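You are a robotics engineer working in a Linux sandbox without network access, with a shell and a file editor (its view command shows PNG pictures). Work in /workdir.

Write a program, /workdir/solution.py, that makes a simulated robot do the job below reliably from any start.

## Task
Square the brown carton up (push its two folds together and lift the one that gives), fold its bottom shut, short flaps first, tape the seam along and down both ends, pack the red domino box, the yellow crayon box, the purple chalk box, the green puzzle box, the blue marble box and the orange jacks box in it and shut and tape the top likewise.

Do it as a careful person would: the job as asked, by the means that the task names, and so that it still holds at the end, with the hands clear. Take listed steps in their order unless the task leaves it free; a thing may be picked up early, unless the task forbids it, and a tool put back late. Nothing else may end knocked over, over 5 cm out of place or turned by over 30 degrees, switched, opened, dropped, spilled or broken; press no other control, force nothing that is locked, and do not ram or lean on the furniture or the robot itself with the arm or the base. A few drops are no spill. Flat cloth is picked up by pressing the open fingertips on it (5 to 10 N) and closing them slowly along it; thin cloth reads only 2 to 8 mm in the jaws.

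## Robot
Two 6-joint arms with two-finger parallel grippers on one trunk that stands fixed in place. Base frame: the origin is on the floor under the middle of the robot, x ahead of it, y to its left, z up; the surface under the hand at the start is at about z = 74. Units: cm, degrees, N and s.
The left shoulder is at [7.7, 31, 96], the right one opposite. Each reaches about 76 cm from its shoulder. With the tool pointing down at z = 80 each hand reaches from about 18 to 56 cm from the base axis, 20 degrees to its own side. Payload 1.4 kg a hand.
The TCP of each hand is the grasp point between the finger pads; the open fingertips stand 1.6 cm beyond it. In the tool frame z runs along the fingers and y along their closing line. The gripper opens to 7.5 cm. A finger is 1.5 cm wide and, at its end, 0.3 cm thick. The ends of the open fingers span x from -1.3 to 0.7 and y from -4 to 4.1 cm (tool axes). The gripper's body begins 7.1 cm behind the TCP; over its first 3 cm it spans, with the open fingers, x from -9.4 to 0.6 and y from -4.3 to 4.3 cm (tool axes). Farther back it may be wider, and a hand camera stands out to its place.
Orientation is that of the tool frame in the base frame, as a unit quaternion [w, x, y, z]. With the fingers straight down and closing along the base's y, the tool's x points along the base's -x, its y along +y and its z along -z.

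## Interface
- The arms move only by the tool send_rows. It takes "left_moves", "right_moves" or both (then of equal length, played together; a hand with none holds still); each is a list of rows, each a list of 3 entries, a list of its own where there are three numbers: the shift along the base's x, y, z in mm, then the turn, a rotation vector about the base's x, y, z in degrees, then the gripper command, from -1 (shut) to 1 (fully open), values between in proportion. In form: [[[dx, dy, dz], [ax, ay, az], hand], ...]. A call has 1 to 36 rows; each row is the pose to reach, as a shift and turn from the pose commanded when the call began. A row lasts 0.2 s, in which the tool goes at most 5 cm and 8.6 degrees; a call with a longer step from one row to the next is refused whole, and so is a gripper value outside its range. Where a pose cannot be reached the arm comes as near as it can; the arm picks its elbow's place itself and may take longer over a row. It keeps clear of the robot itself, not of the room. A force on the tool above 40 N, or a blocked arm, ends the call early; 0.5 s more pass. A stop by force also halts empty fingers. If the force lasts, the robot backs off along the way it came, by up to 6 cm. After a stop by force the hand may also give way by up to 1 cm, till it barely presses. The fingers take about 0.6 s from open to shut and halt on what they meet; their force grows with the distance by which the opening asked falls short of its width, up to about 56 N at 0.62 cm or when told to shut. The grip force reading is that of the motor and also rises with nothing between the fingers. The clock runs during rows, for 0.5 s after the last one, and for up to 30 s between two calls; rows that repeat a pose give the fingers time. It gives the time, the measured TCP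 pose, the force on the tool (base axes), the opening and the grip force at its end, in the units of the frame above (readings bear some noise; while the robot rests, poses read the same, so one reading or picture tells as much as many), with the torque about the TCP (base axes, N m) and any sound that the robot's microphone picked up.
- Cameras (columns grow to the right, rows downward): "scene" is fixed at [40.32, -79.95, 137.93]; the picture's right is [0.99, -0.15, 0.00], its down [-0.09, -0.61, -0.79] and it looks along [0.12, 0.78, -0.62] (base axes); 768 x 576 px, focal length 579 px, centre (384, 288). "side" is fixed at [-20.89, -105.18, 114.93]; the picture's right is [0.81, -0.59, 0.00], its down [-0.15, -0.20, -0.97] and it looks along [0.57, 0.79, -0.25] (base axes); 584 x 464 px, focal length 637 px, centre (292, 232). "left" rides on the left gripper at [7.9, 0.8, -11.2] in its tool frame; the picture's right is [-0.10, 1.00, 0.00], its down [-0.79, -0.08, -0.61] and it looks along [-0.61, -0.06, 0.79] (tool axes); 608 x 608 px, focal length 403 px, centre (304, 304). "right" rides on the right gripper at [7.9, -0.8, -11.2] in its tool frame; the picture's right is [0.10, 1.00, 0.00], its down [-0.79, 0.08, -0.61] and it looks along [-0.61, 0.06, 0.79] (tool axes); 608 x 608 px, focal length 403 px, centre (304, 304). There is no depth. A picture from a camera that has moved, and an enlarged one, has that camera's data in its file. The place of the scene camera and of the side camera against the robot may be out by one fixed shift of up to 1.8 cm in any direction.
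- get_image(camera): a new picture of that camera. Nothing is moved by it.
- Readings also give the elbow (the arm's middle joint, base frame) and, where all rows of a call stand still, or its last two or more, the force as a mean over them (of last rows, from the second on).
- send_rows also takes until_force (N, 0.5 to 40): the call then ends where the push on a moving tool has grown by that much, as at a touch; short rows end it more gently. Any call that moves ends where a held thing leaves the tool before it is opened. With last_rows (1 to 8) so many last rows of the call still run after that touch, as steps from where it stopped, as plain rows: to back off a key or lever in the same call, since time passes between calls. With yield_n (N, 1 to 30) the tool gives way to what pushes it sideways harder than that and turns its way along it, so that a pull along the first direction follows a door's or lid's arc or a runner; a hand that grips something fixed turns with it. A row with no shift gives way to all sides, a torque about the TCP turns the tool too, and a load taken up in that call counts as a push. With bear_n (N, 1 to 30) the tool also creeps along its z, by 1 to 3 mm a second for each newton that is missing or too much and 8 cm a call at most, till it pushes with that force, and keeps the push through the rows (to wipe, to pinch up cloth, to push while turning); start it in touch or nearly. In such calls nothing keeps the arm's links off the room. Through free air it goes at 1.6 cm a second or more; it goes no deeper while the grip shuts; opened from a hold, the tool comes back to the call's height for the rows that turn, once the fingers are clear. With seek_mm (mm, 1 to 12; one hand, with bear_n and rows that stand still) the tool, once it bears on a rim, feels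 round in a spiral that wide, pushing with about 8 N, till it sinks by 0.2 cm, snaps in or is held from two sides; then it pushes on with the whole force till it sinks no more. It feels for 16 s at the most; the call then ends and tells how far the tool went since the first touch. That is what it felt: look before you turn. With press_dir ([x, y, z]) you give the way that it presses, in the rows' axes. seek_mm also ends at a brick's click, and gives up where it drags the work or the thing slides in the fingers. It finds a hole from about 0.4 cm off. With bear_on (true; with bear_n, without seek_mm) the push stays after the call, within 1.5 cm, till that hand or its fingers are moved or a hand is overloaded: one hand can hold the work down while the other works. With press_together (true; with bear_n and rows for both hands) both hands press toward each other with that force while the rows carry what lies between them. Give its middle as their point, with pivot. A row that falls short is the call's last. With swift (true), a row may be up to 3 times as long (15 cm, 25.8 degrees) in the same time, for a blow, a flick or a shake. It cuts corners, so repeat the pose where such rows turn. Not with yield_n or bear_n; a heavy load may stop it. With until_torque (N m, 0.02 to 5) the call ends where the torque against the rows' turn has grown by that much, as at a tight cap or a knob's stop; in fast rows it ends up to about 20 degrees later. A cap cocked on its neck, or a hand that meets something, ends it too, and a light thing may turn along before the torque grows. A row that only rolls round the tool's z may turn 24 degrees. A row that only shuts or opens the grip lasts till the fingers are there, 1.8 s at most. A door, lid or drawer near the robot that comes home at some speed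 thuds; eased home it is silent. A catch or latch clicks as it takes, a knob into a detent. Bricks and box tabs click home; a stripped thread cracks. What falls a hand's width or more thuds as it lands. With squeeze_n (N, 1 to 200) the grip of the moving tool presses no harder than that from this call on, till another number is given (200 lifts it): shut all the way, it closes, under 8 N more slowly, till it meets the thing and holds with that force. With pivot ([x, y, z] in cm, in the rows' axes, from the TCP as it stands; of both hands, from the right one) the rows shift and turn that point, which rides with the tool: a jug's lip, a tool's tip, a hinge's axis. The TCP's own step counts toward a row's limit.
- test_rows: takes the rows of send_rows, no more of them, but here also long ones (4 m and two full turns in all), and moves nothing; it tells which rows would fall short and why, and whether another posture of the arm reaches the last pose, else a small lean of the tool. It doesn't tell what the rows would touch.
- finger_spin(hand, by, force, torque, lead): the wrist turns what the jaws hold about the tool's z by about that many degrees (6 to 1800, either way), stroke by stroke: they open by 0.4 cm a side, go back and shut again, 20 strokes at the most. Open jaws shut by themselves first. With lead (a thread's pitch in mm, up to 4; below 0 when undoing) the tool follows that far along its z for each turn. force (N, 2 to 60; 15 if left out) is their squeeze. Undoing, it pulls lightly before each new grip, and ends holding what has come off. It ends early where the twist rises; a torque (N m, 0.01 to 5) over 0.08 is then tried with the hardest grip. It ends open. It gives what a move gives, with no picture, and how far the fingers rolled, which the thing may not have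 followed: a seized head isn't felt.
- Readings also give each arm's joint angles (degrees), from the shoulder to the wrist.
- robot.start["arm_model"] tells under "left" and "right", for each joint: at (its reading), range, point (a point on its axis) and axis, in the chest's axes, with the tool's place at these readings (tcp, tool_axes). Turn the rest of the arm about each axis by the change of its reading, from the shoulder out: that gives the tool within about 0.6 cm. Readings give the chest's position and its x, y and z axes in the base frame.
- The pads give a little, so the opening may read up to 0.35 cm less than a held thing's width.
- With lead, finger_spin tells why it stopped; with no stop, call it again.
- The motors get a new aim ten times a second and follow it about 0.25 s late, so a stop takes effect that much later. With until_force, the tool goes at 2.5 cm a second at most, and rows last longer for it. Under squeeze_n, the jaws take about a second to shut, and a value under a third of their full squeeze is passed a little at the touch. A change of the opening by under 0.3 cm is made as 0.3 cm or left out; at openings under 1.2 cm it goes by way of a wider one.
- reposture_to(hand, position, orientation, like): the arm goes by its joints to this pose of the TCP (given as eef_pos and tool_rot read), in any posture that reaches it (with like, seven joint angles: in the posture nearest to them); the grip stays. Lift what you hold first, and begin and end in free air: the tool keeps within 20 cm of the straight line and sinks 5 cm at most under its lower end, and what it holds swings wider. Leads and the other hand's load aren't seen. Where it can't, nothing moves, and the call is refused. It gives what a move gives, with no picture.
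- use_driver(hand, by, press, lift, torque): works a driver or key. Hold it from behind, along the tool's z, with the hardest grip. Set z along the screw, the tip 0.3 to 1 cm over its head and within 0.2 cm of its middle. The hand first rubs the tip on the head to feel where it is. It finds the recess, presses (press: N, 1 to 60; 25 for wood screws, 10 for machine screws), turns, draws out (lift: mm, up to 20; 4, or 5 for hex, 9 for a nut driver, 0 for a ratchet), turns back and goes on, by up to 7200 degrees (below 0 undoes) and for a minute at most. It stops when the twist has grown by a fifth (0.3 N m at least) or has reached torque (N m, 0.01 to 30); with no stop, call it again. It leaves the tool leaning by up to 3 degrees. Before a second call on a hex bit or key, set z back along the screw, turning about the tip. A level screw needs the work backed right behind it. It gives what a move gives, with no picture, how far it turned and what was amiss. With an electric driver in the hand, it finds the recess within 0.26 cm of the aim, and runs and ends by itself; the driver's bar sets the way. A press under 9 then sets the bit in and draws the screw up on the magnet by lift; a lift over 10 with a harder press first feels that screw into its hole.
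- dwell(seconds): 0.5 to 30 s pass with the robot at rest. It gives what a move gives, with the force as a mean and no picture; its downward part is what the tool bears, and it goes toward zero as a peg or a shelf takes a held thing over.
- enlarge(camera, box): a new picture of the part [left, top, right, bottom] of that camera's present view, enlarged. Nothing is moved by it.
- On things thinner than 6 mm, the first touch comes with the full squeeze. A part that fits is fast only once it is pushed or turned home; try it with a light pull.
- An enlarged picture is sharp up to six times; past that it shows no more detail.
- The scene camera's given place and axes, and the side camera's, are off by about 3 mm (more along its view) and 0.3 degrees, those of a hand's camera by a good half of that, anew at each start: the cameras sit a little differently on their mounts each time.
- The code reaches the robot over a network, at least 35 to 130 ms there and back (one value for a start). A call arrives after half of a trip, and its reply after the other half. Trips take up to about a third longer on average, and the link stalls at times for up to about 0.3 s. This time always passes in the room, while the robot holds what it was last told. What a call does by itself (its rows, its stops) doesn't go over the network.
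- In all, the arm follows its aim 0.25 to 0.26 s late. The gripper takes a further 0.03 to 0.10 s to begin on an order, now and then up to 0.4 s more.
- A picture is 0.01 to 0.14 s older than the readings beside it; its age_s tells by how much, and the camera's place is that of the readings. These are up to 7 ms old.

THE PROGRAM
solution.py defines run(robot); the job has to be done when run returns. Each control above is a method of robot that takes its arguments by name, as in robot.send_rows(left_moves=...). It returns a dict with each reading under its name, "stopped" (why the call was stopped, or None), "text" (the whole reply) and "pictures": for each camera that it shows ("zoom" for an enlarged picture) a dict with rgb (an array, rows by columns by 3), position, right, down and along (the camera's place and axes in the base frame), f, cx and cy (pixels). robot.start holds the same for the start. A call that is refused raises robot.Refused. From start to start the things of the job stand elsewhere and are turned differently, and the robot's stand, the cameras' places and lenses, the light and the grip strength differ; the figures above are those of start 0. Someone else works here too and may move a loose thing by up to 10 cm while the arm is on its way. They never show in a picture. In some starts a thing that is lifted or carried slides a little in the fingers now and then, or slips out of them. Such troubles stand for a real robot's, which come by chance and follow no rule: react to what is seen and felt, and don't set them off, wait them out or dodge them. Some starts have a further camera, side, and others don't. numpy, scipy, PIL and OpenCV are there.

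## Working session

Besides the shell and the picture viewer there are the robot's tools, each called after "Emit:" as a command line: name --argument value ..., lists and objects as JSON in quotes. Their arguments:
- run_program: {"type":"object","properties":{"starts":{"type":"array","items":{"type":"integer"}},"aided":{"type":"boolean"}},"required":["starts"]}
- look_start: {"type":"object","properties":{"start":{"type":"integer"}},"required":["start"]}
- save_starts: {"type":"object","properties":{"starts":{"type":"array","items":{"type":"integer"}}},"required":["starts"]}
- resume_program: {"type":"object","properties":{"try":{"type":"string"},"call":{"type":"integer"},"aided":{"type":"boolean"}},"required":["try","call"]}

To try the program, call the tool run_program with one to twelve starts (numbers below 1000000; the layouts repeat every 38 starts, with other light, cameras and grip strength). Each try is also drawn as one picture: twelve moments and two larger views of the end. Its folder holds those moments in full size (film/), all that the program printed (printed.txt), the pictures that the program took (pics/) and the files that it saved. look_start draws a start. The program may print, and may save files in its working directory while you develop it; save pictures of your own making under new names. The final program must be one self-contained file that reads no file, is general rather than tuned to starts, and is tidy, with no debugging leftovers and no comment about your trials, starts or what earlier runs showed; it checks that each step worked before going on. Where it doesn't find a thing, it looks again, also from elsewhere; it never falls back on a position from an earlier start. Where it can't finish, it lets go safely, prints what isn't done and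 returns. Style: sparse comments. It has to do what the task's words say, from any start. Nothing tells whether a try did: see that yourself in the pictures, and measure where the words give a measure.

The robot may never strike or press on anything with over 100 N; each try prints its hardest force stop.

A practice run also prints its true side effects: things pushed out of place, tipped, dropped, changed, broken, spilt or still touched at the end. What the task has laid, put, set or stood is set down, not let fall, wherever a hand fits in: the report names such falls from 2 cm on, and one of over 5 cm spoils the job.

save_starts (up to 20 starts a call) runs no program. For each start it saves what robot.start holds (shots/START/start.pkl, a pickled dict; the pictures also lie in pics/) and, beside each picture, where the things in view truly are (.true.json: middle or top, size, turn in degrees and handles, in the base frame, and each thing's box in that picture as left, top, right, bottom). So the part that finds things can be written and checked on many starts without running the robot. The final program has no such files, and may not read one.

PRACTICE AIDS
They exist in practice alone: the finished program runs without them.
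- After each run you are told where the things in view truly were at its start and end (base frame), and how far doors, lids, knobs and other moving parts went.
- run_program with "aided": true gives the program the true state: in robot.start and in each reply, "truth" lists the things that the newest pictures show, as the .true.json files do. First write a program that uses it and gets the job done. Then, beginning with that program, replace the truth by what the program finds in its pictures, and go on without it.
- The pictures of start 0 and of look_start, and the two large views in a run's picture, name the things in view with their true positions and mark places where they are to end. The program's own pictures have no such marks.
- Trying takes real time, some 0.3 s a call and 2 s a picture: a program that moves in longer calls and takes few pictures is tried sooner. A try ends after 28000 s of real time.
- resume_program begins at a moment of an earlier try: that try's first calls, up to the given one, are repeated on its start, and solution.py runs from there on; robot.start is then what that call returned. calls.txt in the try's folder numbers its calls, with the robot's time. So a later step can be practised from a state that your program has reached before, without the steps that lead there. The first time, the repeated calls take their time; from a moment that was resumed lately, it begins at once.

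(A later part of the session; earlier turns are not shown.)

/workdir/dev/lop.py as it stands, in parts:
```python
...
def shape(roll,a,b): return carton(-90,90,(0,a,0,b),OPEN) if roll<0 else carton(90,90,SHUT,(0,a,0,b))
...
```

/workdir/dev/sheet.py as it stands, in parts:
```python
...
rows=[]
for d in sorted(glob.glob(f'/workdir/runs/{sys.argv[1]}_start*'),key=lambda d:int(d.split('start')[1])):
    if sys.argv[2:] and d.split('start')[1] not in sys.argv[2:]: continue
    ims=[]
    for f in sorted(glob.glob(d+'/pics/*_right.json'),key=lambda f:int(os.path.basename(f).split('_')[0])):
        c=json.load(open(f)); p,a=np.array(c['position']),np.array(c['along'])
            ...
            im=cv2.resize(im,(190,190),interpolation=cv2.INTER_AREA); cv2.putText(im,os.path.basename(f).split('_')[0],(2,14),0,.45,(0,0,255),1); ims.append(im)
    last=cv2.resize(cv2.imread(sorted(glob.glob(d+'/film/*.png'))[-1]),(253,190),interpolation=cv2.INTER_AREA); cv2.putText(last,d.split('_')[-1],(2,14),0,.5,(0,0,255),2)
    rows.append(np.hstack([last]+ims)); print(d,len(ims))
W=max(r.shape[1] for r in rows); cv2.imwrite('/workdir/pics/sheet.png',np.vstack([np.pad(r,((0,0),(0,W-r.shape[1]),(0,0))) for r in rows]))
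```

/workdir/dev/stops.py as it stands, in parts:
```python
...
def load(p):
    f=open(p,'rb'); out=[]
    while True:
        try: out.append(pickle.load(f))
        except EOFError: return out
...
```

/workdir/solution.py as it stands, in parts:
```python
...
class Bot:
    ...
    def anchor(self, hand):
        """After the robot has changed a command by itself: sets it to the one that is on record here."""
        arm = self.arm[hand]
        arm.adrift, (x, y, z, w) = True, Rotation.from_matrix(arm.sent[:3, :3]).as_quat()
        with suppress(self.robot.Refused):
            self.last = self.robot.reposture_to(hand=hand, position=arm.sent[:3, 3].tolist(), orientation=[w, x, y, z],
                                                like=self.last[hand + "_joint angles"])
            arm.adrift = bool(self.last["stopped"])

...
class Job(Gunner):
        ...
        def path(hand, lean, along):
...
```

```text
truly, parts that move: brown carton front bottom flap turns from 90 (shut) to 0 (open) degrees: 0 at the start, -1.4 to 90.3 on the way, 90 at the end; brown carton left bottom flap turns from 90 (shut) to 0 (open) degrees: 0 at the start, 0 to 126.5 on the way, 89.7 at the end; brown carton left wall turns from 90 (shut) to 0 (open) degrees: 2 at the start, 2 to 135 on the way, 91.7 at the end; brown carton back bottom flap turns from 90 (shut) to 0 (open) degrees: 0 at the start, 0 to 90.3 on the way, 90 at the end; brown carton back wall turns from 90 (shut) to 0 (open) degrees: 178 at the start, 55.7 to 178 on the way, 88.3 at the end; brown carton right bottom flap turns from 90 (shut) to 0 (open) degrees: -0 at the start, -0 to 120.5 on the way, 89.7 at the end; brown carton left top flap turns from 90 (shut) to 0 (open) degrees: 0 at the start, 0 to 121.6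 on the way, 90 at the end; brown carton front top flap turns from 90 (shut) to 0 (open) degrees: 0 at the start, -10.2 to 90.4 on the way, 90.3 at the end
The carton is packed and taped.

start 125: the program ran to its end; ended at 2324 s after 1468 calls; force stops 0; side effects: none; picture: runs/154_start125/film.png
truly, at the start (base frame, cm): brown carton middle [42.6, -0.1, 74.2], turned -96.0 degrees; red domino box middle [28.4, 22.2, 75.7], turned 64.0 degrees; brown carton inside top [38.7, 0.4, 81.8], turned -96.0 degrees; yellow crayon box middle [45.9, 16.7, 75.1], turned -179.0 degrees; purple chalk box middle [55.8, 17.4, 75.3], turned 87.0 degrees; green puzzle box middle [51.9, 35.5, 75.8], turned 170.0 degrees; blue marble box middle [39.8, 40.0, 75.8], turned 79.0 degrees; orange jacks box middle [47.5, 25.1, 75.5], turned -130.0 degrees; brown carton front bottom flap middle [34.3, 0.9, 74.2], turned to 0.0 degrees (shut 90.0, open 0.0); brown carton left bottom flap middle [35.1, 4.3, 74.8], turned to 0.0 degrees (shut 90.0, open 0.0); brown carton back bottom flap middle [32.6, -14.0, 75.1], turned to 0.0 degrees (shut 90.0, open 0.0); brown carton right bottom flap middle [32.6, -17.6, 74.4], turned to -0.0 degrees (shut 90.0, open 0.0); brown carton left wall middle [43.0, 3.4, 74.8], turned to 2.0 degrees (shut 90.0, open 0.0); brown carton back wall middle [40.9, -15.0, 75.1], turned to 178.0 degrees (shut 90.0, open 0.0); pink gift tray middle [40.0, 72.8, 76.5], turned -90.0 degrees; brown carton right wall middle [40.5, -18.5, 74.4], turned to 2.0 degrees (shut 90.0, open 0.0)
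truly, at the end (base frame, cm): brown carton middle [51.5, -13.3, 78.7], turned -90.0 degrees; red domino box middle [41.3, -17.7, 76.4], turned -92.0 degrees; brown carton inside top [43.9, -13.3, 74.8], turned -90.0 degrees; yellow crayon box middle [47.8, -18.4, 75.8], turned 86.0 degrees; purple chalk box middle [46.4, -8.5, 76.1], turned 93.0 degrees; green puzzle box middle [39.8, -7.8, 76.5], turned -90.0 degrees; blue marble box middle [47.2, -14.2, 78.9], turned 95.0 degrees; orange jacks box middle [40.6, -14.2, 79.7], turned -88.0 degrees; brown carton left top flap middle [43.8, -5.9, 82.9], turned to 90.0 degrees (shut 90.0, open 0.0); brown carton left wall middle [43.8, -2.1, 78.7], turned to 90.1 degrees (shut 90.0, open 0.0); red tape gun middle [37.5, -40.2, 76.9], turned 7.0 degrees; brown carton back top flap middle [40.0, -13.3, 83.3], turned to 90.1 degrees (shut 90.0, open 0.0); brown carton left bottom flap middle [43.8, -5.9, 74.5], turned to 89.7 degrees (shut 90.0, open 0.0); brown carton back wall middle [36.2, -13.3, 78.7], turned to 89.9 degrees (shut 90.0, open 0.0); brown carton front top flap middle [47.7, -13.3, 83.3], turned to 90.3 degrees (shut 90.0, open 0.0); brown carton back bottom flap middle [40.0, -13.3, 74.2], turned to 90.0 degrees (shut 90.0, open 0.0)
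truly, parts that move: brown carton front bottom flap turns from 90 (shut) to 0 (open) degrees: 0 at the start, -1.3 to 90.3 on the way, 90 at the end; brown carton left bottom flap turns from 90 (shut) to 0 (open) degrees: 0 at the start, 0 to 120.6 on the way, 89.7 at the end; brown carton back bottom flap turns from 90 (shut) to 0 (open) degrees: 0 at the start, -1.4 to 90.3 on the way, 90 at the end; brown carton right bottom flap turns from 90 (shut) to 0 (open) degrees: -0 at the start, -0 to 123.8 on the way, 89.7 at the end; brown carton left wall turns from 90 (shut) to 0 (open) degrees: 2 at the start, 2 to 135 on the way, 90.1 at the end; brown carton back wall turns from 90 (shut) to 0 (open) degrees: 178 at the start, 53.6 to 178 on the way, 89.9 at the end; brown carton right wall turns from 90 (shut) to 0 (open) degrees: 2 at the start, 2 to 135 on the way, 90.1 at the end; brown carton left top flap turns from 90 (shut) to 0 (open) degrees: 0 at the start, 0 to 126.1 on the way, 90 at the end
The carton is packed and taped.

start 126: the program ran to its end; ended at 2439 s after 1531 calls; force stops 0; side effects: none; picture: runs/154_start126/film.png
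truly, at the start (base frame, cm): brown carton middle [45.6, -27.3, 74.2], turned -67.0 degrees; red domino box middle [62.1, -11.6, 75.7], turned -122.0 degrees; brown carton inside top [42.0, -28.9, 81.8], turned -67.0 degrees; yellow crayon box middle [55.5, 4.0, 75.1], turned -93.0 degrees; purple chalk box middle [46.5, -4.9, 75.3], turned -59.0 degrees; green puzzle box middle [37.3, 0.5, 75.8], turned -80.0 degrees; blue marble box middle [52.2, 17.6, 75.8], turned -118.0 degrees; orange jacks box middle [69.4, 12.1, 75.5], turned 55.0 degrees; brown carton left bottom flap middle [36.9, -27.3, 74.8], turned to 0.0 degrees (shut 90.0, open 0.0); brown carton front bottom flap middle [37.9, -30.7, 74.2], turned to 0.0 degrees (shut 90.0, open 0.0); pink gift tray middle [55.0, 52.8, 76.5], turned -90.0 degrees; brown carton left wall middle [44.2, -24.1, 74.8], turned to 2.0 degrees (shut 90.0, open 0.0); brown carton left top flap middle [51.6, -21.0, 74.8], turned to 0.0 degrees (shut 90.0, open 0.0); brown carton front top flap middle [53.3, -24.0, 74.2], turned to 0.0 degrees (shut 90.0, open 0.0); brown carton back bottom flap middle [43.9, -44.4, 75.1], turned to 0.0 degrees (shut 90.0, open 0.0); brown carton back wall middle [51.6, -41.1, 75.1], turned to 178.0 degrees (shut 90.0, open 0.0)
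truly, at the end (base frame, cm): brown carton middle [51.8, -13.3, 78.7], turned -93.0 degrees; red domino box middle [40.5, -17.5, 76.4], turned -95.0 degrees; brown carton inside top [44.1, -13.0, 74.8], turned -93.0 degrees; yellow crayon box middle [47.3, -18.0, 75.8], turned -96.0 degrees; purple chalk box middle [47.0, -8.5, 76.0], turned 90.0 degrees; green puzzle box middle [40.4, -7.0, 76.5], turned 87.0 degrees; blue marble box middle [47.3, -13.9, 78.9], turned -90.0 degrees; orange jacks box middle [40.7, -13.0, 79.7], turned 90.0 degrees; red tape gun middle [66.1, -69.9, 76.9], turned -16.0 degrees; brown carton right wall middle [43.6, -24.0, 78.7], turned to 90.9 degrees (shut 90.0, open 0.0); brown carton right top flap middle [43.8, -20.2, 82.9], turned to 90.0 degrees (shut 90.0, open 0.0); brown carton right bottom flap middle [43.8, -20.2, 74.5], turned to 89.7 degrees (shut 90.0, open 0.0)
truly, parts that move: brown carton left bottom flap turns from 90 (shut) to 0 (open) degrees: 0 at the start, 0 to 120.8 on the way, 89.7 at the end; brown carton front bottom flap turns from 90 (shut) to 0 (open) degrees: 0 at the start, -1.3 to 90.3 on the way, 90 at the end; brown carton left wall turns from 90 (shut) to 0 (open) degrees: 2 at the start, 2 to 135 on the way, 90.9 at the end; brown carton left top flap turns from 90 (shut) to 0 (open) degrees: 0 at the start, -1 to 126.1 on the way, 90 at the end; brown carton front top flap turns from 90 (shut) to 0 (open) degrees: 0 at the start, -11.5 to 90.3 on the way, 90.3 at the end; brown carton back bottom flap turns from 90 (shut) to 0 (open) degrees: 0 at the start, -1.6 to 90.3 on the way, 90 at the end; brown carton back wall turns from 90 (shut) to 0 (open) degrees: 178 at the start, 45 to 178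 on the way, 89.1 at the end; brown carton right bottom flap turns from 90 (shut) to 0 (open) degrees: -0 at the start, -0 to 125.3 on the way, 89.7 at the end
The carton is packed and taped.

start 127: the program ran to its end; ended at 864 s after 533 calls; force stops 0; side effects: none; picture: runs/154_start127/film.png
truly, at the start (base frame, cm): brown carton middle [43.5, -9.5, 74.2], turned -90.0 degrees; red domino box middle [33.8, 9.5, 75.7], turned -163.0 degrees; brown carton inside top [39.5, -9.5, 81.8], turned -90.0 degrees; yellow crayon box middle [47.8, 13.5, 75.1], turned -129.0 degrees; purple chalk box middle [62.7, 25.8, 75.3], turned -54.0 degrees; green puzzle box middle [60.8, 9.8, 75.8], turned -80.0 degrees; blue marble box middle [43.4, 25.0, 75.8], turned -143.0 degrees; orange jacks box middle [53.0, 33.1, 75.5], turned -38.0 degrees; brown carton front bottom flap middle [35.1, -9.5, 74.2], turned to 0.0 degrees (shut 90.0, open 0.0); brown carton left bottom flap middle [35.5, -6.0, 74.8], turned to 0.0 degrees (shut 90.0, open 0.0); brown carton back bottom flap middle [35.1, -24.5, 75.1], turned to 0.0 degrees (shut 90.0, open 0.0); brown carton left wall middle [43.5, -6.0, 74.8], turned to 2.0 degrees (shut 90.0, open 0.0); brown carton right bottom flap middle [35.5, -28.0, 74.4], turned to -0.0 degrees (shut 90.0, open 0.0); brown carton back wall middle [43.5, -24.5, 75.1], turned to 178.0 degrees (shut 90.0, open 0.0); brown carton right wall middle [43.5, -28.0, 74.4], turned to 2.0 degrees (shut 90.0, open 0.0); brown carton left top flap middle [51.5, -6.0, 74.8], turned to 0.0 degrees (shut 90.0, open 0.0)
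truly, at the end (base frame, cm): brown carton middle [35.4, -10.3, 86.1], turned -92.0 degrees; red domino box middle [33.8, 9.6, 75.7], turned -163.0 degrees; brown carton inside top [43.1, -10.6, 90.1], turned -92.0 degrees; yellow crayon box middle [47.8, 13.5, 75.1], turned -129.0 degrees; purple chalk box middle [62.7, 25.8, 75.3], turned -54.0 degrees; green puzzle box middle [60.8, 9.8, 75.8], turned -80.0 degrees; blue marble box middle [43.4, 25.0, 75.8], turned -143.0 degrees; orange jacks box middle [53.0, 33.1, 75.5], turned -38.0 degrees; brown carton right bottom flap middle [42.7, -22.0, 94.1], turned to -4.3 degrees (shut 90.0, open 0.0); brown carton front bottom flap middle [38.5, -10.4, 93.0], turned to 53.2 degrees (shut 90.0, open 0.0); brown carton right wall middle [42.7, -21.7, 86.1], turned to 90.0 degrees (shut 90.0, open 0.0); brown carton back bottom flap middle [47.8, -10.7, 93.0], turned to 51.7 degrees (shut 90.0, open 0.0); brown carton left bottom flap middle [43.4, -3.2, 90.5], turned to 87.2 degrees (shut 90.0, open 0.0); brown carton back wall middle [50.8, -10.8, 86.1], turned to 90.0 degrees (shut 90.0, open 0.0); brown carton right top flap middle [42.7, -21.8, 78.1], turned to -0.4 degrees (shut 90.0, open 0.0); brown carton front top flap middle [35.8, -10.3, 77.8], turned to 6.3 degrees (shut 90.0, open 0.0)
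truly, parts that move: brown carton front bottom flap turns from 90 (shut) to 0 (open) degrees: 0 at the start, -2.9 to 90.3 on the way, 53.2 at the end; brown carton left bottom flap turns from 90 (shut) to 0 (open) degrees: 0 at the start, 0 to 91.3 on the way, 87.2 at the end; brown carton back bottom flap turns from 90 (shut) to 0 (open) degrees: 0 at the start, -0.6 to 90.3 on the way, 51.7 at the end; brown carton left wall turns from 90 (shut) to 0 (open) degrees: 2 at the start, 2 to 135 on the way, 90 at the end; brown carton right bottom flap turns from 90 (shut) to 0 (open) degrees: -0 at the start, -17.9 to 15.6 on the way, -4.3 at the end; brown carton back wall turns from 90 (shut) to 0 (open) degrees: 178 at the start, 45 to 178 on the way, 90 at the end; brown carton right wall turns from 90 (shut) to 0 (open) degrees: 2 at the start, 2 to 135 on the way, 90 at the end; brown carton left top flap turns from 90 (shut) to 0 (open) degrees: 0 at the start, 0 to 0.2 on the way, 0.2 at the end
Stopped: the gun is out of reach. Not done: folding the bottom shut, turning the carton for the bottom's second strip, taping the bottom's second end, turning it upright, packing the red box, packing the yellow box, packing the purple box, packing the green box, packing the blue box, packing the orange box, folding the top shut, turning the carton for the top's second strip, taping the top's second end, putting the tape gun back.
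While clearing up: the gun is out of reach

start 128: the program ran to its end; ended at 2307 s after 1534 calls; force stops 1, the hardest at 40 N; side effects: none; picture: runs/154_start128/film.png
truly, at the start (base frame, cm): brown carton middle [34.5, -6.5, 74.2], turned -81.0 degrees; red domino box middle [48.1, 13.4, 75.7], turned -73.0 degrees; brown carton inside top [30.6, -7.2, 81.8], turned -81.0 degrees; yellow crayon box middle [54.1, 25.5, 75.1], turned 74.0 degrees; purple chalk box middle [60.7, 13.2, 75.3], turned 53.0 degrees; green puzzle box middle [43.3, 31.1, 75.8], turned -124.0 degrees; blue marble box middle [30.3, 32.9, 75.8], turned -112.0 degrees; orange jacks box middle [38.4, 12.3, 75.5], turned -64.0 degrees; brown carton left wall middle [34.0, -3.0, 74.8], turned to 2.0 degrees (shut 90.0, open 0.0); brown carton left bottom flap middle [26.1, -4.3, 74.8], turned to 0.0 degrees (shut 90.0, open 0.0); brown carton front bottom flap middle [26.3, -7.9, 74.2], turned to 0.0 degrees (shut 90.0, open 0.0); brown carton left top flap middle [41.8, -1.8, 74.8], turned to 0.0 degrees (shut 90.0, open 0.0); brown carton front top flap middle [42.8, -5.2, 74.2], turned to 0.0 degrees (shut 90.0, open 0.0); brown carton back wall middle [36.9, -21.3, 75.1], turned to 178.0 degrees (shut 90.0, open 0.0); brown carton back bottom flap middle [28.7, -22.7, 75.1], turned to 0.0 degrees (shut 90.0, open 0.0); pink gift tray middle [45.0, 62.8, 76.5], turned -90.0 degrees
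truly, at the end (base frame, cm): brown carton middle [50.7, -13.4, 78.7], turned -91.0 degrees; red domino box middle [39.8, -18.3, 76.4], turned 88.0 degrees; brown carton inside top [43.1, -13.3, 74.8], turned -91.0 degrees; yellow crayon box middle [46.4, -18.9, 75.8], turned -94.0 degrees; purple chalk box middle [45.9, -8.4, 76.1], turned 92.0 degrees; green puzzle box middle [39.4, -7.3, 76.5], turned -92.0 degrees; blue marble box middle [46.6, -13.9, 78.9], turned 92.0 degrees; orange jacks box middle [40.3, -13.2, 79.7], turned -89.0 degrees; brown carton back top flap middle [39.2, -13.2, 83.3], turned to 90.3 degrees (shut 90.0, open 0.0); brown carton right top flap middle [43.0, -20.7, 82.9], turned to 90.0 degrees (shut 90.0, open 0.0); brown carton back wall middle [35.4, -13.2, 78.7], turned to 89.9 degrees (shut 90.0, open 0.0); brown carton left top flap middle [43.1, -6.0, 82.9], turned to 90.0 degrees (shut 90.0, open 0.0); brown carton front top flap middle [46.9, -13.4, 83.3], turned to 90.3 degrees (shut 90.0, open 0.0); brown carton right wall middle [42.9, -24.5, 78.7], turned to 90.1 degrees (shut 90.0, open 0.0); brown carton back bottom flap middle [39.2, -13.2, 74.2], turned to 90.0 degrees (shut 90.0, open 0.0); brown carton left wall middle [43.2, -2.1, 78.7], turned to 90.1 degrees (shut 90.0, open 0.0)
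truly, parts that move: brown carton left wall turns from 90 (shut) to 0 (open) degrees: 2 at the start, 2 to 135 on the way, 90.1 at the end; brown carton left bottom flap turns from 90 (shut) to 0 (open) degrees: 0 at the start, 0 to 123.6 on the way, 89.7 at the end; brown carton front bottom flap turns from 90 (shut) to 0 (open) degrees: 0 at the start, -1.4 to 90.3 on the way, 90 at the end; brown carton left top flap turns from 90 (shut) to 0 (open) degrees: 0 at the start, 0 to 123.4 on the way, 90 at the end; brown carton front top flap turns from 90 (shut) to 0 (open) degrees: 0 at the start, -1.3 to 90.3 on the way, 90.3 at the end; brown carton back wall turns from 90 (shut) to 0 (open) degrees: 178 at the start, 54.9 to 178 on the way, 89.9 at the end; brown carton back bottom flap turns from 90 (shut) to 0 (open) degrees: 0 at the start, -0.1 to 90.3 on the way, 90 at the end; brown carton right bottom flap turns from 90 (shut) to 0 (open) degrees: -0 at the start, -0 to 120.6 on the way, 89.7 at the end
The carton is packed and taped.

start 129: the program ran to its end; ended at 2235 s after 1464 calls; force stops 0; side effects: none; picture: runs/154_start129/film.png
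truly, at the start (base frame, cm): brown carton middle [42.1, -15.7, 74.2], turned -101.0 degrees; red domino box middle [31.0, 5.3, 75.7], turned -123.0 degrees; brown carton inside top [38.2, -14.9, 81.8], turned -101.0 degrees; yellow crayon box middle [62.0, 21.7, 75.1], turned -86.0 degrees; purple chalk box middle [54.5, 20.3, 75.3], turned -86.0 degrees; green puzzle box middle [51.7, 31.1, 75.8], turned 15.0 degrees; blue marble box middle [36.1, 29.5, 75.8], turned 80.0 degrees; orange jacks box middle [48.0, 2.3, 75.5], turned 115.0 degrees; brown carton left bottom flap middle [35.0, -10.7, 74.8], turned to 0.0 degrees (shut 90.0, open 0.0); brown carton front bottom flap middle [33.9, -14.0, 74.2], turned to 0.0 degrees (shut 90.0, open 0.0); brown carton left wall middle [42.8, -12.2, 74.8], turned to 2.0 degrees (shut 90.0, open 0.0); brown carton back bottom flap middle [30.9, -28.7, 75.1], turned to 0.0 degrees (shut 90.0, open 0.0); brown carton back wall middle [39.2, -30.4, 75.1], turned to 178.0 degrees (shut 90.0, open 0.0); brown carton left top flap middle [50.6, -13.8, 74.8], turned to 0.0 degrees (shut 90.0, open 0.0); brown carton right bottom flap middle [30.6, -32.2, 74.4], turned to -0.0 degrees (shut 90.0, open 0.0); brown carton front top flap middle [50.3, -17.3, 74.2], turned to 0.0 degrees (shut 90.0, open 0.0)
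truly, at the end (base frame, cm): brown carton middle [51.0, -13.0, 78.7], turned -92.0 degrees; red domino box middle [40.0, -17.1, 76.4], turned 87.0 degrees; brown carton inside top [43.3, -12.8, 74.8], turned -92.0 degrees; yellow crayon box middle [46.5, -17.7, 75.8], turned 85.0 degrees; purple chalk box middle [46.2, -7.9, 76.1], turned -92.0 degrees; green puzzle box middle [39.0, -7.0, 76.5], turned 88.0 degrees; blue marble box middle [46.7, -13.7, 78.9], turned 90.0 degrees; orange jacks box middle [40.2, -13.0, 79.7], turned 91.0 degrees; brown carton left top flap middle [43.4, -5.2, 82.9], turned to 90.0 degrees (shut 90.0, open 0.0); brown carton back top flap middle [39.5, -12.3, 83.3], turned to 90.1 degrees (shut 90.0, open 0.0); brown carton left wall middle [43.6, -1.4, 78.7], turned to 91.4 degrees (shut 90.0, open 0.0); brown carton back wall middle [35.7, -12.1, 78.7], turned to 88.6 degrees (shut 90.0, open 0.0); brown carton front top flap middle [47.2, -12.9, 83.3], turned to 90.3 degrees (shut 90.0, open 0.0); brown carton left bottom flap middle [43.4, -5.2, 74.5], turned to 89.7 degrees (shut 90.0, open 0.0); brown carton right top flap middle [43.2, -19.9, 82.9], turned to 90.0 degrees (shut 90.0, open 0.0); brown carton back bottom flap middle [39.5, -12.3, 74.2], turned to 90.0 degrees (shut 90.0, open 0.0)
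truly, parts that move: brown carton left bottom flap turns from 90 (shut) to 0 (open) degrees: 0 at the start, 0 to 121.7 on the way, 89.7 at the end; brown carton front bottom flap turns from 90 (shut) to 0 (open) degrees: 0 at the start, -1.5 to 90.3 on the way, 90 at the end; brown carton left wall turns from 90 (shut) to 0 (open) degrees: 2 at the start, 2 to 135 on the way, 91.4 at the end; brown carton back bottom flap turns from 90 (shut) to 0 (open) degrees: 0 at the start, -1.5 to 90.3 on the way, 90 at the end; brown carton back wall turns from 90 (shut) to 0 (open) degrees: 178 at the start, 55.9 to 178 on the way, 88.6 at the end; brown carton left top flap turns from 90 (shut) to 0 (open) degrees: 0 at the start, 0 to 126.1 on the way, 90 at the end; brown carton right bottom flap turns from 90 (shut) to 0 (open) degrees: -0 at the start, -0 to 129.9 on the way, 89.7 at the end; brown carton front top flap turns from 90 (shut) to 0 (open) degrees: 0 at the start, -11.9 to 90.3 on the way, 90.3 at the end
The carton is packed and taped.

start 130: the program ran to its end; ended at 1953 s after 1320 calls; force stops 0; side effects: none; picture: runs/154_start130/film.png
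truly, at the start (base frame, cm): brown carton middle [27.4, -19.6, 74.2], turned -81.0 degrees; red domino box middle [30.2, 3.6, 75.7], turned 127.0 degrees; brown carton inside top [23.5, -20.2, 81.8], turned -81.0 degrees; yellow crayon box middle [26.0, 18.4, 75.1], turned -28.0 degrees; purple chalk box middle [56.8, 9.6, 75.3], turned 17.0 degrees; green puzzle box middle [56.1, 28.6, 75.8], turned 104.0 degrees; blue marble box middle [42.8, 15.6, 75.8], turned -76.0 degrees; orange jacks box middle [35.1, 32.0, 75.5], turned 172.0 degrees; brown carton left top flap middle [34.7, -14.9, 74.8], turned to 0.0 degrees (shut 90.0, open 0.0); brown carton front top flap middle [35.7, -18.3, 74.2], turned to 0.0 degrees (shut 90.0, open 0.0); brown carton left wall middle [26.8, -16.1, 74.8], turned to 2.0 degrees (shut 90.0, open 0.0); brown carton back top flap middle [38.0, -33.1, 75.1], turned to 0.0 degrees (shut 90.0, open 0.0); brown carton left bottom flap middle [18.9, -17.4, 74.8], turned to 0.0 degrees (shut 90.0, open 0.0); brown carton back wall middle [29.8, -34.4, 75.1], turned to 178.0 degrees (shut 90.0, open 0.0); brown carton front bottom flap middle [19.1, -20.9, 74.2], turned to 0.0 degrees (shut 90.0, open 0.0); brown carton right top flap middle [38.2, -36.6, 74.4], turned to -0.0 degrees (shut 90.0, open 0.0)
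truly, at the end (base frame, cm): brown carton middle [50.9, -13.1, 78.7], turned -93.0 degrees; red domino box middle [40.5, -17.2, 76.4], turned -95.0 degrees; brown carton inside top [43.3, -12.7, 74.8], turned -93.0 degrees; yellow crayon box middle [47.1, -17.9, 75.8], turned 83.0 degrees; purple chalk box middle [46.1, -7.9, 76.1], turned 93.0 degrees; green puzzle box middle [39.5, -6.7, 76.5], turned -95.0 degrees; blue marble box middle [46.7, -13.5, 78.9], turned -90.0 degrees; orange jacks box middle [40.4, -12.4, 79.7], turned -94.0 degrees; red tape gun middle [40.7, -60.6, 76.9], turned 11.0 degrees; brown carton left top flap middle [43.5, -5.0, 82.9], turned to 90.0 degrees (shut 90.0, open 0.0); brown carton left wall middle [43.8, -1.2, 78.7], turned to 92.4 degrees (shut 90.0, open 0.0); brown carton back top flap middle [39.4, -11.9, 83.3], turned to 90.2 degrees (shut 90.0, open 0.0); brown carton back wall middle [35.6, -11.7, 78.7], turned to 87.6 degrees (shut 90.0, open 0.0); brown carton left bottom flap middle [43.5, -5.0, 74.5], turned to 89.7 degrees (shut 90.0, open 0.0); brown carton front top flap middle [47.1, -12.9, 83.3], turned to 90.3 degrees (shut 90.0, open 0.0); brown carton back bottom flap middle [39.4, -11.9, 74.2], turned to 90.0 degrees (shut 90.0, open 0.0)
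truly, parts that move: brown carton left top flap turns from 90 (shut) to 0 (open) degrees: 0 at the start, 0 to 124.1 on the way, 90 at the end; brown carton front top flap turns from 90 (shut) to 0 (open) degrees: 0 at the start, -1.5 to 90.3 on the way, 90.3 at the end; brown carton left wall turns from 90 (shut) to 0 (open) degrees: 2 at the start, 2 to 135 on the way, 92.4 at the end; brown carton back top flap turns from 90 (shut) to 0 (open) degrees: 0 at the start, -0.6 to 90.3 on the way, 90.2 at the end; brown carton left bottom flap turns from 90 (shut) to 0 (open) degrees: 0 at the start, -0.5 to 125.4 on the way, 89.7 at the end; brown carton back wall turns from 90 (shut) to 0 (open) degrees: 178 at the start, 54.5 to 178 on the way, 87.6 at the end; brown carton front bottom flap turns from 90 (shut) to 0 (open) degrees: 0 at the start, -1.5 to 90.3 on the way, 90 at the end; brown carton right top flap turns from 90 (shut) to 0 (open) degrees: -0 at the start, -3 to 107.4 on the way, 90 at the end
The carton is packed and taped.

start 131: the program ran to its end; ended at 2409 s after 1514 calls; force stops 0; side effects: none; picture: runs/154_start131/film.png
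truly, at the start (base frame, cm): brown carton middle [49.2, -17.6, 74.2], turned -95.0 degrees; red domino box middle [43.0, 3.4, 75.7], turned 163.0 degrees; brown carton inside top [45.3, -17.3, 81.8], turned -95.0 degrees; yellow crayon box middle [39.2, 26.2, 75.1], turned -10.0 degrees; purple chalk box middle [72.4, 8.5, 75.3], turned -113.0 degrees; green puzzle box middle [57.0, 26.0, 75.8], turned 12.0 degrees; blue marble box middle [52.5, 16.2, 75.8], turned 175.0 degrees; orange jacks box middle [72.2, 19.3, 75.5], turned -147.0 degrees; brown carton left bottom flap middle [41.5, -13.4, 74.8], turned to 0.0 degrees (shut 90.0, open 0.0); brown carton front bottom flap middle [40.8, -16.9, 74.2], turned to 0.0 degrees (shut 90.0, open 0.0); brown carton left wall middle [49.5, -14.1, 74.8], turned to 2.0 degrees (shut 90.0, open 0.0); brown carton back bottom flap middle [39.6, -31.8, 75.1], turned to 0.0 degrees (shut 90.0, open 0.0); brown carton right bottom flap middle [39.7, -35.4, 74.4], turned to -0.0 degrees (shut 90.0, open 0.0); brown carton back wall middle [48.0, -32.5, 75.1], turned to 178.0 degrees (shut 90.0, open 0.0); brown carton left top flap middle [57.5, -14.7, 74.8], turned to 0.0 degrees (shut 90.0, open 0.0); brown carton front top flap middle [57.6, -18.3, 74.2], turned to 0.0 degrees (shut 90.0, open 0.0)
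truly, at the end (base frame, cm): brown carton middle [52.3, -14.0, 78.7], turned -93.0 degrees; red domino box middle [40.6, -18.5, 76.4], turned -95.0 degrees; brown carton inside top [44.6, -13.6, 74.8], turned -93.0 degrees; yellow crayon box middle [47.3, -18.7, 75.8], turned -97.0 degrees; purple chalk box middle [47.0, -9.2, 76.0], turned -94.0 degrees; green puzzle box middle [40.5, -7.7, 76.5], turned 85.0 degrees; blue marble box middle [47.8, -14.5, 78.9], turned -91.0 degrees; orange jacks box middle [41.3, -13.5, 79.7], turned -93.0 degrees; brown carton left top flap middle [45.0, -6.2, 82.9], turned to 90.0 degrees (shut 90.0, open 0.0); brown carton left wall middle [45.2, -2.4, 78.7], turned to 90.1 degrees (shut 90.0, open 0.0); brown carton back top flap middle [40.7, -13.3, 83.3], turned to 90.1 degrees (shut 90.0, open 0.0); brown carton back wall middle [36.9, -13.1, 78.7], turned to 89.9 degrees (shut 90.0, open 0.0); brown carton left bottom flap middle [45.0, -6.2, 74.5], turned to 89.7 degrees (shut 90.0, open 0.0); brown carton front top flap middle [48.4, -13.8, 83.3], turned to 90.3 degrees (shut 90.0, open 0.0); brown carton back bottom flap middle [40.7, -13.3, 74.2], turned to 90.0 degrees (shut 90.0, open 0.0); brown carton right wall middle [43.9, -24.7, 78.7], turned to 90.1 degrees (shut 90.0, open 0.0)
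truly, parts that move: brown carton left bottom flap turns from 90 (shut) to 0 (open) degrees: 0 at the start, 0 to 124.1 on the way, 89.7 at the end; brown carton front bottom flap turns from 90 (shut) to 0 (open) degrees: 0 at the start, -1.2 to 90.3 on the way, 90 at the end; brown carton left wall turns from 90 (shut) to 0 (open) degrees: 2 at the start, 2 to 135 on the way, 90.1 at the end; brown carton back bottom flap turns from 90 (shut) to 0 (open) degrees: 0 at the start, -1.7 to 90.3 on the way, 90 at the end; brown carton right bottom flap turns from 90 (shut) to 0 (open) degrees: -0 at the start, -0 to 129.8 on the way, 89.7 at the end; brown carton back wall turns from 90 (shut) to 0 (open) degrees: 178 at the start, 55.8 to 178 on the way, 89.9 at the end; brown carton left top flap turns from 90 (shut) to 0 (open) degrees: 0 at the start, 0 to 126.2 on the way, 90 at the end; brown carton front top flap turns from 90 (shut) to 0 (open) degrees: 0 at the start, -1.4 to 90.3 on the way, 90.3 at the end
The carton is packed and taped.

start 132: the program ran to its end; ended at 2308 s after 1526 calls; force stops 0; side effects: none; picture: runs/154_start132/film.png
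truly, at the start (base frame, cm): red domino box middle [36.9, 8.9, 75.7], turned 11.0 degrees; brown carton inside top [50.5, -14.1, 81.8], turned -116.0 degrees; yellow crayon box middle [64.1, 3.6, 75.1], turned -106.0 degrees; purple chalk box middle [70.1, 20.6, 75.3], turned 112.0 degrees; green puzzle box middle [44.7, 19.1, 75.8], turned 168.0 degrees; blue marble box middle [48.8, 10.5, 75.8], turned 167.0 degrees; orange jacks box middle [54.8, 24.7, 75.5], turned 96.0 degrees; brown carton back bottom flap middle [39.8, -25.5, 75.1], turned to 0.0 degrees (shut 90.0, open 0.0); brown carton right bottom flap middle [38.6, -28.9, 74.4], turned to -0.0 degrees (shut 90.0, open 0.0); brown carton front bottom flap middle [46.5, -12.1, 74.2], turned to 0.0 degrees (shut 90.0, open 0.0); brown carton left bottom flap middle [48.4, -9.2, 74.8], turned to 0.0 degrees (shut 90.0, open 0.0); brown carton back wall middle [47.3, -29.3, 75.1], turned to 178.0 degrees (shut 90.0, open 0.0); brown carton right wall middle [45.7, -32.4, 74.4], turned to 2.0 degrees (shut 90.0, open 0.0); pink gift tray middle [50.0, 62.8, 76.5], turned -90.0 degrees; brown carton left wall middle [55.6, -12.7, 74.8], turned to 2.0 degrees (shut 90.0, open 0.0); brown carton back top flap middle [54.8, -33.0, 75.1], turned to 0.0 degrees (shut 90.0, open 0.0)
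truly, at the end (base frame, cm): brown carton middle [50.0, -13.3, 78.7], turned -89.0 degrees; red domino box middle [38.9, -17.7, 76.4], turned -91.0 degrees; brown carton inside top [42.3, -13.4, 74.8], turned -89.0 degrees; yellow crayon box middle [45.6, -18.4, 75.8], turned 86.0 degrees; purple chalk box middle [44.9, -8.2, 76.1], turned -86.0 degrees; green puzzle box middle [38.3, -7.3, 76.5], turned 91.0 degrees; blue marble box middle [45.5, -13.9, 78.9], turned -89.0 degrees; orange jacks box middle [39.2, -13.0, 79.7], turned 90.0 degrees; brown carton left top flap middle [42.0, -5.7, 82.9], turned to 90.0 degrees (shut 90.0, open 0.0); brown carton left wall middle [42.2, -1.9, 78.7], turned to 92.4 degrees (shut 90.0, open 0.0); brown carton back top flap middle [38.4, -12.8, 83.3], turned to 90.2 degrees (shut 90.0, open 0.0); brown carton back wall middle [34.6, -12.8, 78.7], turned to 87.6 degrees (shut 90.0, open 0.0); brown carton left bottom flap middle [42.0, -5.7, 74.5], turned to 89.7 degrees (shut 90.0, open 0.0); brown carton front top flap middle [46.1, -13.4, 83.3], turned to 90.3 degrees (shut 90.0, open 0.0); brown carton back bottom flap middle [38.4, -12.8, 74.2], turned to 90.0 degrees (shut 90.0, open 0.0); brown carton right top flap middle [42.5, -20.4, 82.9], turned to 90.0 degrees (shut 90.0, open 0.0)
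truly, parts that move: brown carton back bottom flap turns from 90 (shut) to 0 (open) degrees: 0 at the start, -1.4 to 90.3 on the way, 90 at the end; brown carton right bottom flap turns from 90 (shut) to 0 (open) degrees: -0 at the start, -0 to 124.2 on the way, 89.7 at the end; brown carton front bottom flap turns from 90 (shut) to 0 (open) degrees: 0 at the start, -1.3 to 90.3 on the way, 90 at the end; brown carton left bottom flap turns from 90 (shut) to 0 (open) degrees: 0 at the start, 0 to 123.4 on the way, 89.7 at the end; brown carton back wall turns from 90 (shut) to 0 (open) degrees: 178 at the start, 45 to 178 on the way, 87.6 at the end; brown carton right wall turns from 90 (shut) to 0 (open) degrees: 2 at the start, 2 to 135 on the way, 92.4 at the end; brown carton left wall turns from 90 (shut) to 0 (open) degrees: 2 at the start, 2 to 135 on the way, 92.4 at the end; brown carton back top flap turns from 90 (shut) to 0 (open) degrees: 0 at the start, -11.9 to 90.3 on the way, 90.2 at the end
The carton is packed and taped.

start 133: the program ran to its end; ended at 2447 s after 1622 calls; force stops 0; side effects: none; picture: runs/154_start133/film.png
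truly, at the start (base frame, cm): brown carton middle [38.5, -14.5, 74.2], turned -90.0 degrees; red domino box middle [23.8, 4.0, 75.7], turned -91.0 degrees; brown carton inside top [34.5, -14.5, 81.8], turned -90.0 degrees; yellow crayon box middle [47.3, 26.9, 75.1], turned -8.0 degrees; purple chalk box middle [51.4, 13.3, 75.3], turned 60.0 degrees; green puzzle box middle [36.5, 20.7, 75.8], turned -26.0 degrees; blue marble box middle [26.1, 26.2, 75.8], turned 46.0 degrees; orange jacks box middle [40.6, 7.5, 75.5], turned 161.0 degrees; brown carton left bottom flap middle [30.5, -11.0, 74.8], turned to 0.0 degrees (shut 90.0, open 0.0); brown carton front bottom flap middle [30.1, -14.5, 74.2], turned to 0.0 degrees (shut 90.0, open 0.0); brown carton left wall middle [38.5, -11.0, 74.8], turned to 2.0 degrees (shut 90.0, open 0.0); brown carton back bottom flap middle [30.1, -29.5, 75.1], turned to 0.0 degrees (shut 90.0, open 0.0); brown carton left top flap middle [46.5, -11.0, 74.8], turned to 0.0 degrees (shut 90.0, open 0.0); brown carton front top flap middle [46.9, -14.5, 74.2], turned to 0.0 degrees (shut 90.0, open 0.0); brown carton back wall middle [38.5, -29.5, 75.1], turned to 178.0 degrees (shut 90.0, open 0.0); brown carton right bottom flap middle [30.5, -33.0, 74.4], turned to -0.0 degrees (shut 90.0, open 0.0)
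truly, at the end (base frame, cm): brown carton middle [51.4, -13.0, 78.7], turned -91.0 degrees; red domino box middle [40.4, -18.1, 76.4], turned 89.0 degrees; brown carton inside top [43.8, -12.9, 74.8], turned -91.0 degrees; yellow crayon box middle [46.9, -18.0, 75.8], turned -93.0 degrees; purple chalk box middle [47.8, -8.0, 76.1], turned 100.0 degrees; green puzzle box middle [40.5, -7.9, 76.5], turned -88.0 degrees; blue marble box middle [47.4, -13.6, 78.9], turned 88.0 degrees; orange jacks box middle [41.2, -13.8, 79.7], turned 90.0 degrees; brown carton back top flap middle [39.9, -13.5, 83.3], turned to 90.1 degrees (shut 90.0, open 0.0); brown carton back wall middle [36.1, -13.4, 78.7], turned to 92.5 degrees (shut 90.0, open 0.0); brown carton right top flap middle [43.5, -20.6, 82.9], turned to 90.0 degrees (shut 90.0, open 0.0); brown carton right wall middle [43.6, -24.4, 78.7], turned to 87.5 degrees (shut 90.0, open 0.0); brown carton front top flap middle [47.6, -12.9, 83.3], turned to 90.3 degrees (shut 90.0, open 0.0); brown carton left top flap middle [44.0, -5.8, 82.9], turned to 90.0 degrees (shut 90.0, open 0.0); brown carton back bottom flap middle [39.9, -13.5, 74.2], turned to 90.0 degrees (shut 90.0, open 0.0); brown carton right bottom flap middle [43.5, -20.6, 74.5], turned to 89.7 degrees (shut 90.0, open 0.0)
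truly, parts that move: brown carton left bottom flap turns from 90 (shut) to 0 (open) degrees: 0 at the start, 0 to 126 on the way, 89.7 at the end; brown carton front bottom flap turns from 90 (shut) to 0 (open) degrees: 0 at the start, -1.2 to 90.3 on the way, 90 at the end; brown carton left wall turns from 90 (shut) to 0 (open) degrees: 2 at the start, 2 to 134.4 on the way, 87.5 at the end; brown carton back bottom flap turns from 90 (shut) to 0 (open) degrees: 0 at the start, -1.6 to 90.3 on the way, 90 at the end; brown carton left top flap turns from 90 (shut) to 0 (open) degrees: 0 at the start, -1 to 126.1 on the way, 90 at the end; brown carton front top flap turns from 90 (shut) to 0 (open) degrees: 0 at the start, -11.3 to 90.3 on the way, 90.3 at the end; brown carton back wall turns from 90 (shut) to 0 (open) degrees: 178 at the start, 45.6 to 178 on the way, 92.5 at the end; brown carton right bottom flap turns from 90 (shut) to 0 (open) degrees: -0 at the start, -0 to 128.5 on the way, 89.7 at the end
The carton is packed and taped.
```

```bash
cd /workdir && cmp solution.py dev/clean_154.py && cat > dev/sheet2.py <<'E'
"""sheet2.py NNN [starts]: per try, the last scene, each look at a taped end, and the last look inside"""
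import sys, glob, json, os, cv2, numpy as np
rows=[]; S=200
def crop(f):
    im=cv2.imread(f[:-4]+'png'); h=cv2.cvtColor(cv2.GaussianBlur(im,(0,0),2),cv2.COLOR_BGR2HSV)[:380]
    m=((h[...,0]>8)&(h[...,0]<26)&(h[...,1]>50)).astype('u1'); n,l,st,_=cv2.connectedComponentsWithStats(m)
    x,y,w,hh,ar=st[1+st[1:,4].argmax()]; r=max(w,hh)//2+12; cx,cy=x+w//2,y+hh//2
    im=cv2.resize(cv2.copyMakeBorder(im,400,400,400,400,0)[400+cy-r:400+cy+r,400+cx-r:400+cx+r],(S,S),interpolation=cv2.INTER_AREA)
    cv2.putText(im,os.path.basename(f).split('_')[0],(2,14),0,.45,(0,0,255),1); return im
for d in sorted(glob.glob(f'/workdir/runs/{sys.argv[1]}_start*'),key=lambda d:int(d.split('start')[1])):
    if sys.argv[2:] and d.split('start')[1] not in sys.argv[2:]: continue
    ends,ins=[],[]
    for f in sorted(glob.glob(d+'/pics/*_right.json'),key=lambda f:int(os.path.basename(f).split('_')[0])):
        c=json.load(open(f)); p,a=np.array(c['position']),np.array(c['along']); k=int(os.path.basename(f).split('_')[0])
        if k>300 and a[1]>0.6 and -0.62<a[2]<-0.4 and p[1]<-36 and 33<p[0]<56 and p[2]>99 and abs(a[0])<.5: ends.append(f)
        if k>600 and a[2]<-0.8 and a[1]>0.3 and -38<p[1]<-30 and 34<p[0]<48 and p[2]>102: ins.append(f)
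    last=cv2.resize(cv2.imread(sorted(glob.glob(d+'/film/*.png'))[-1]),(S*4//3,S),interpolation=cv2.INTER_AREA); cv2.putText(last,d.split('_')[-1],(2,14),0,.5,(0,0,255),2)
    rows.append(np.hstack([last]+[crop(f) for f in ins[-1:]+ends])); print(d,len(ins),len(ends))
W=max(r.shape[1] for r in rows); cv2.imwrite('/workdir/pics/sheet.png',np.vstack([np.pad(r,((0,0),(0,W-r.shape[1]),(0,0))) for r in rows]))
E
python dev/sheet2.py 154 122 123 124 125 126 128 && cp pics/sheet.png pics/sheetA.png && python dev/sheet2.py 154 129 130 131 132 133; python -c "
import cv2;print(cv2.imread('/workdir/pics/sheetA.png').shape,cv2.imread('/workdir/pics/sheet.png').shape)"
```

```text
/workdir/runs/154_start122 7 6
/workdir/runs/154_start123 7 5
/workdir/runs/154_start124 7 6
/workdir/runs/154_start125 7 6
/workdir/runs/154_start126 6 6
/workdir/runs/154_start128 8 5
/workdir/runs/154_start129 7 6
/workdir/runs/154_start130 6 4
/workdir/runs/154_start131 6 6
/workdir/runs/154_start132 6 6
/workdir/runs/154_start133 7 6
(1200, 1666, 3) (1000, 1666, 3)
```

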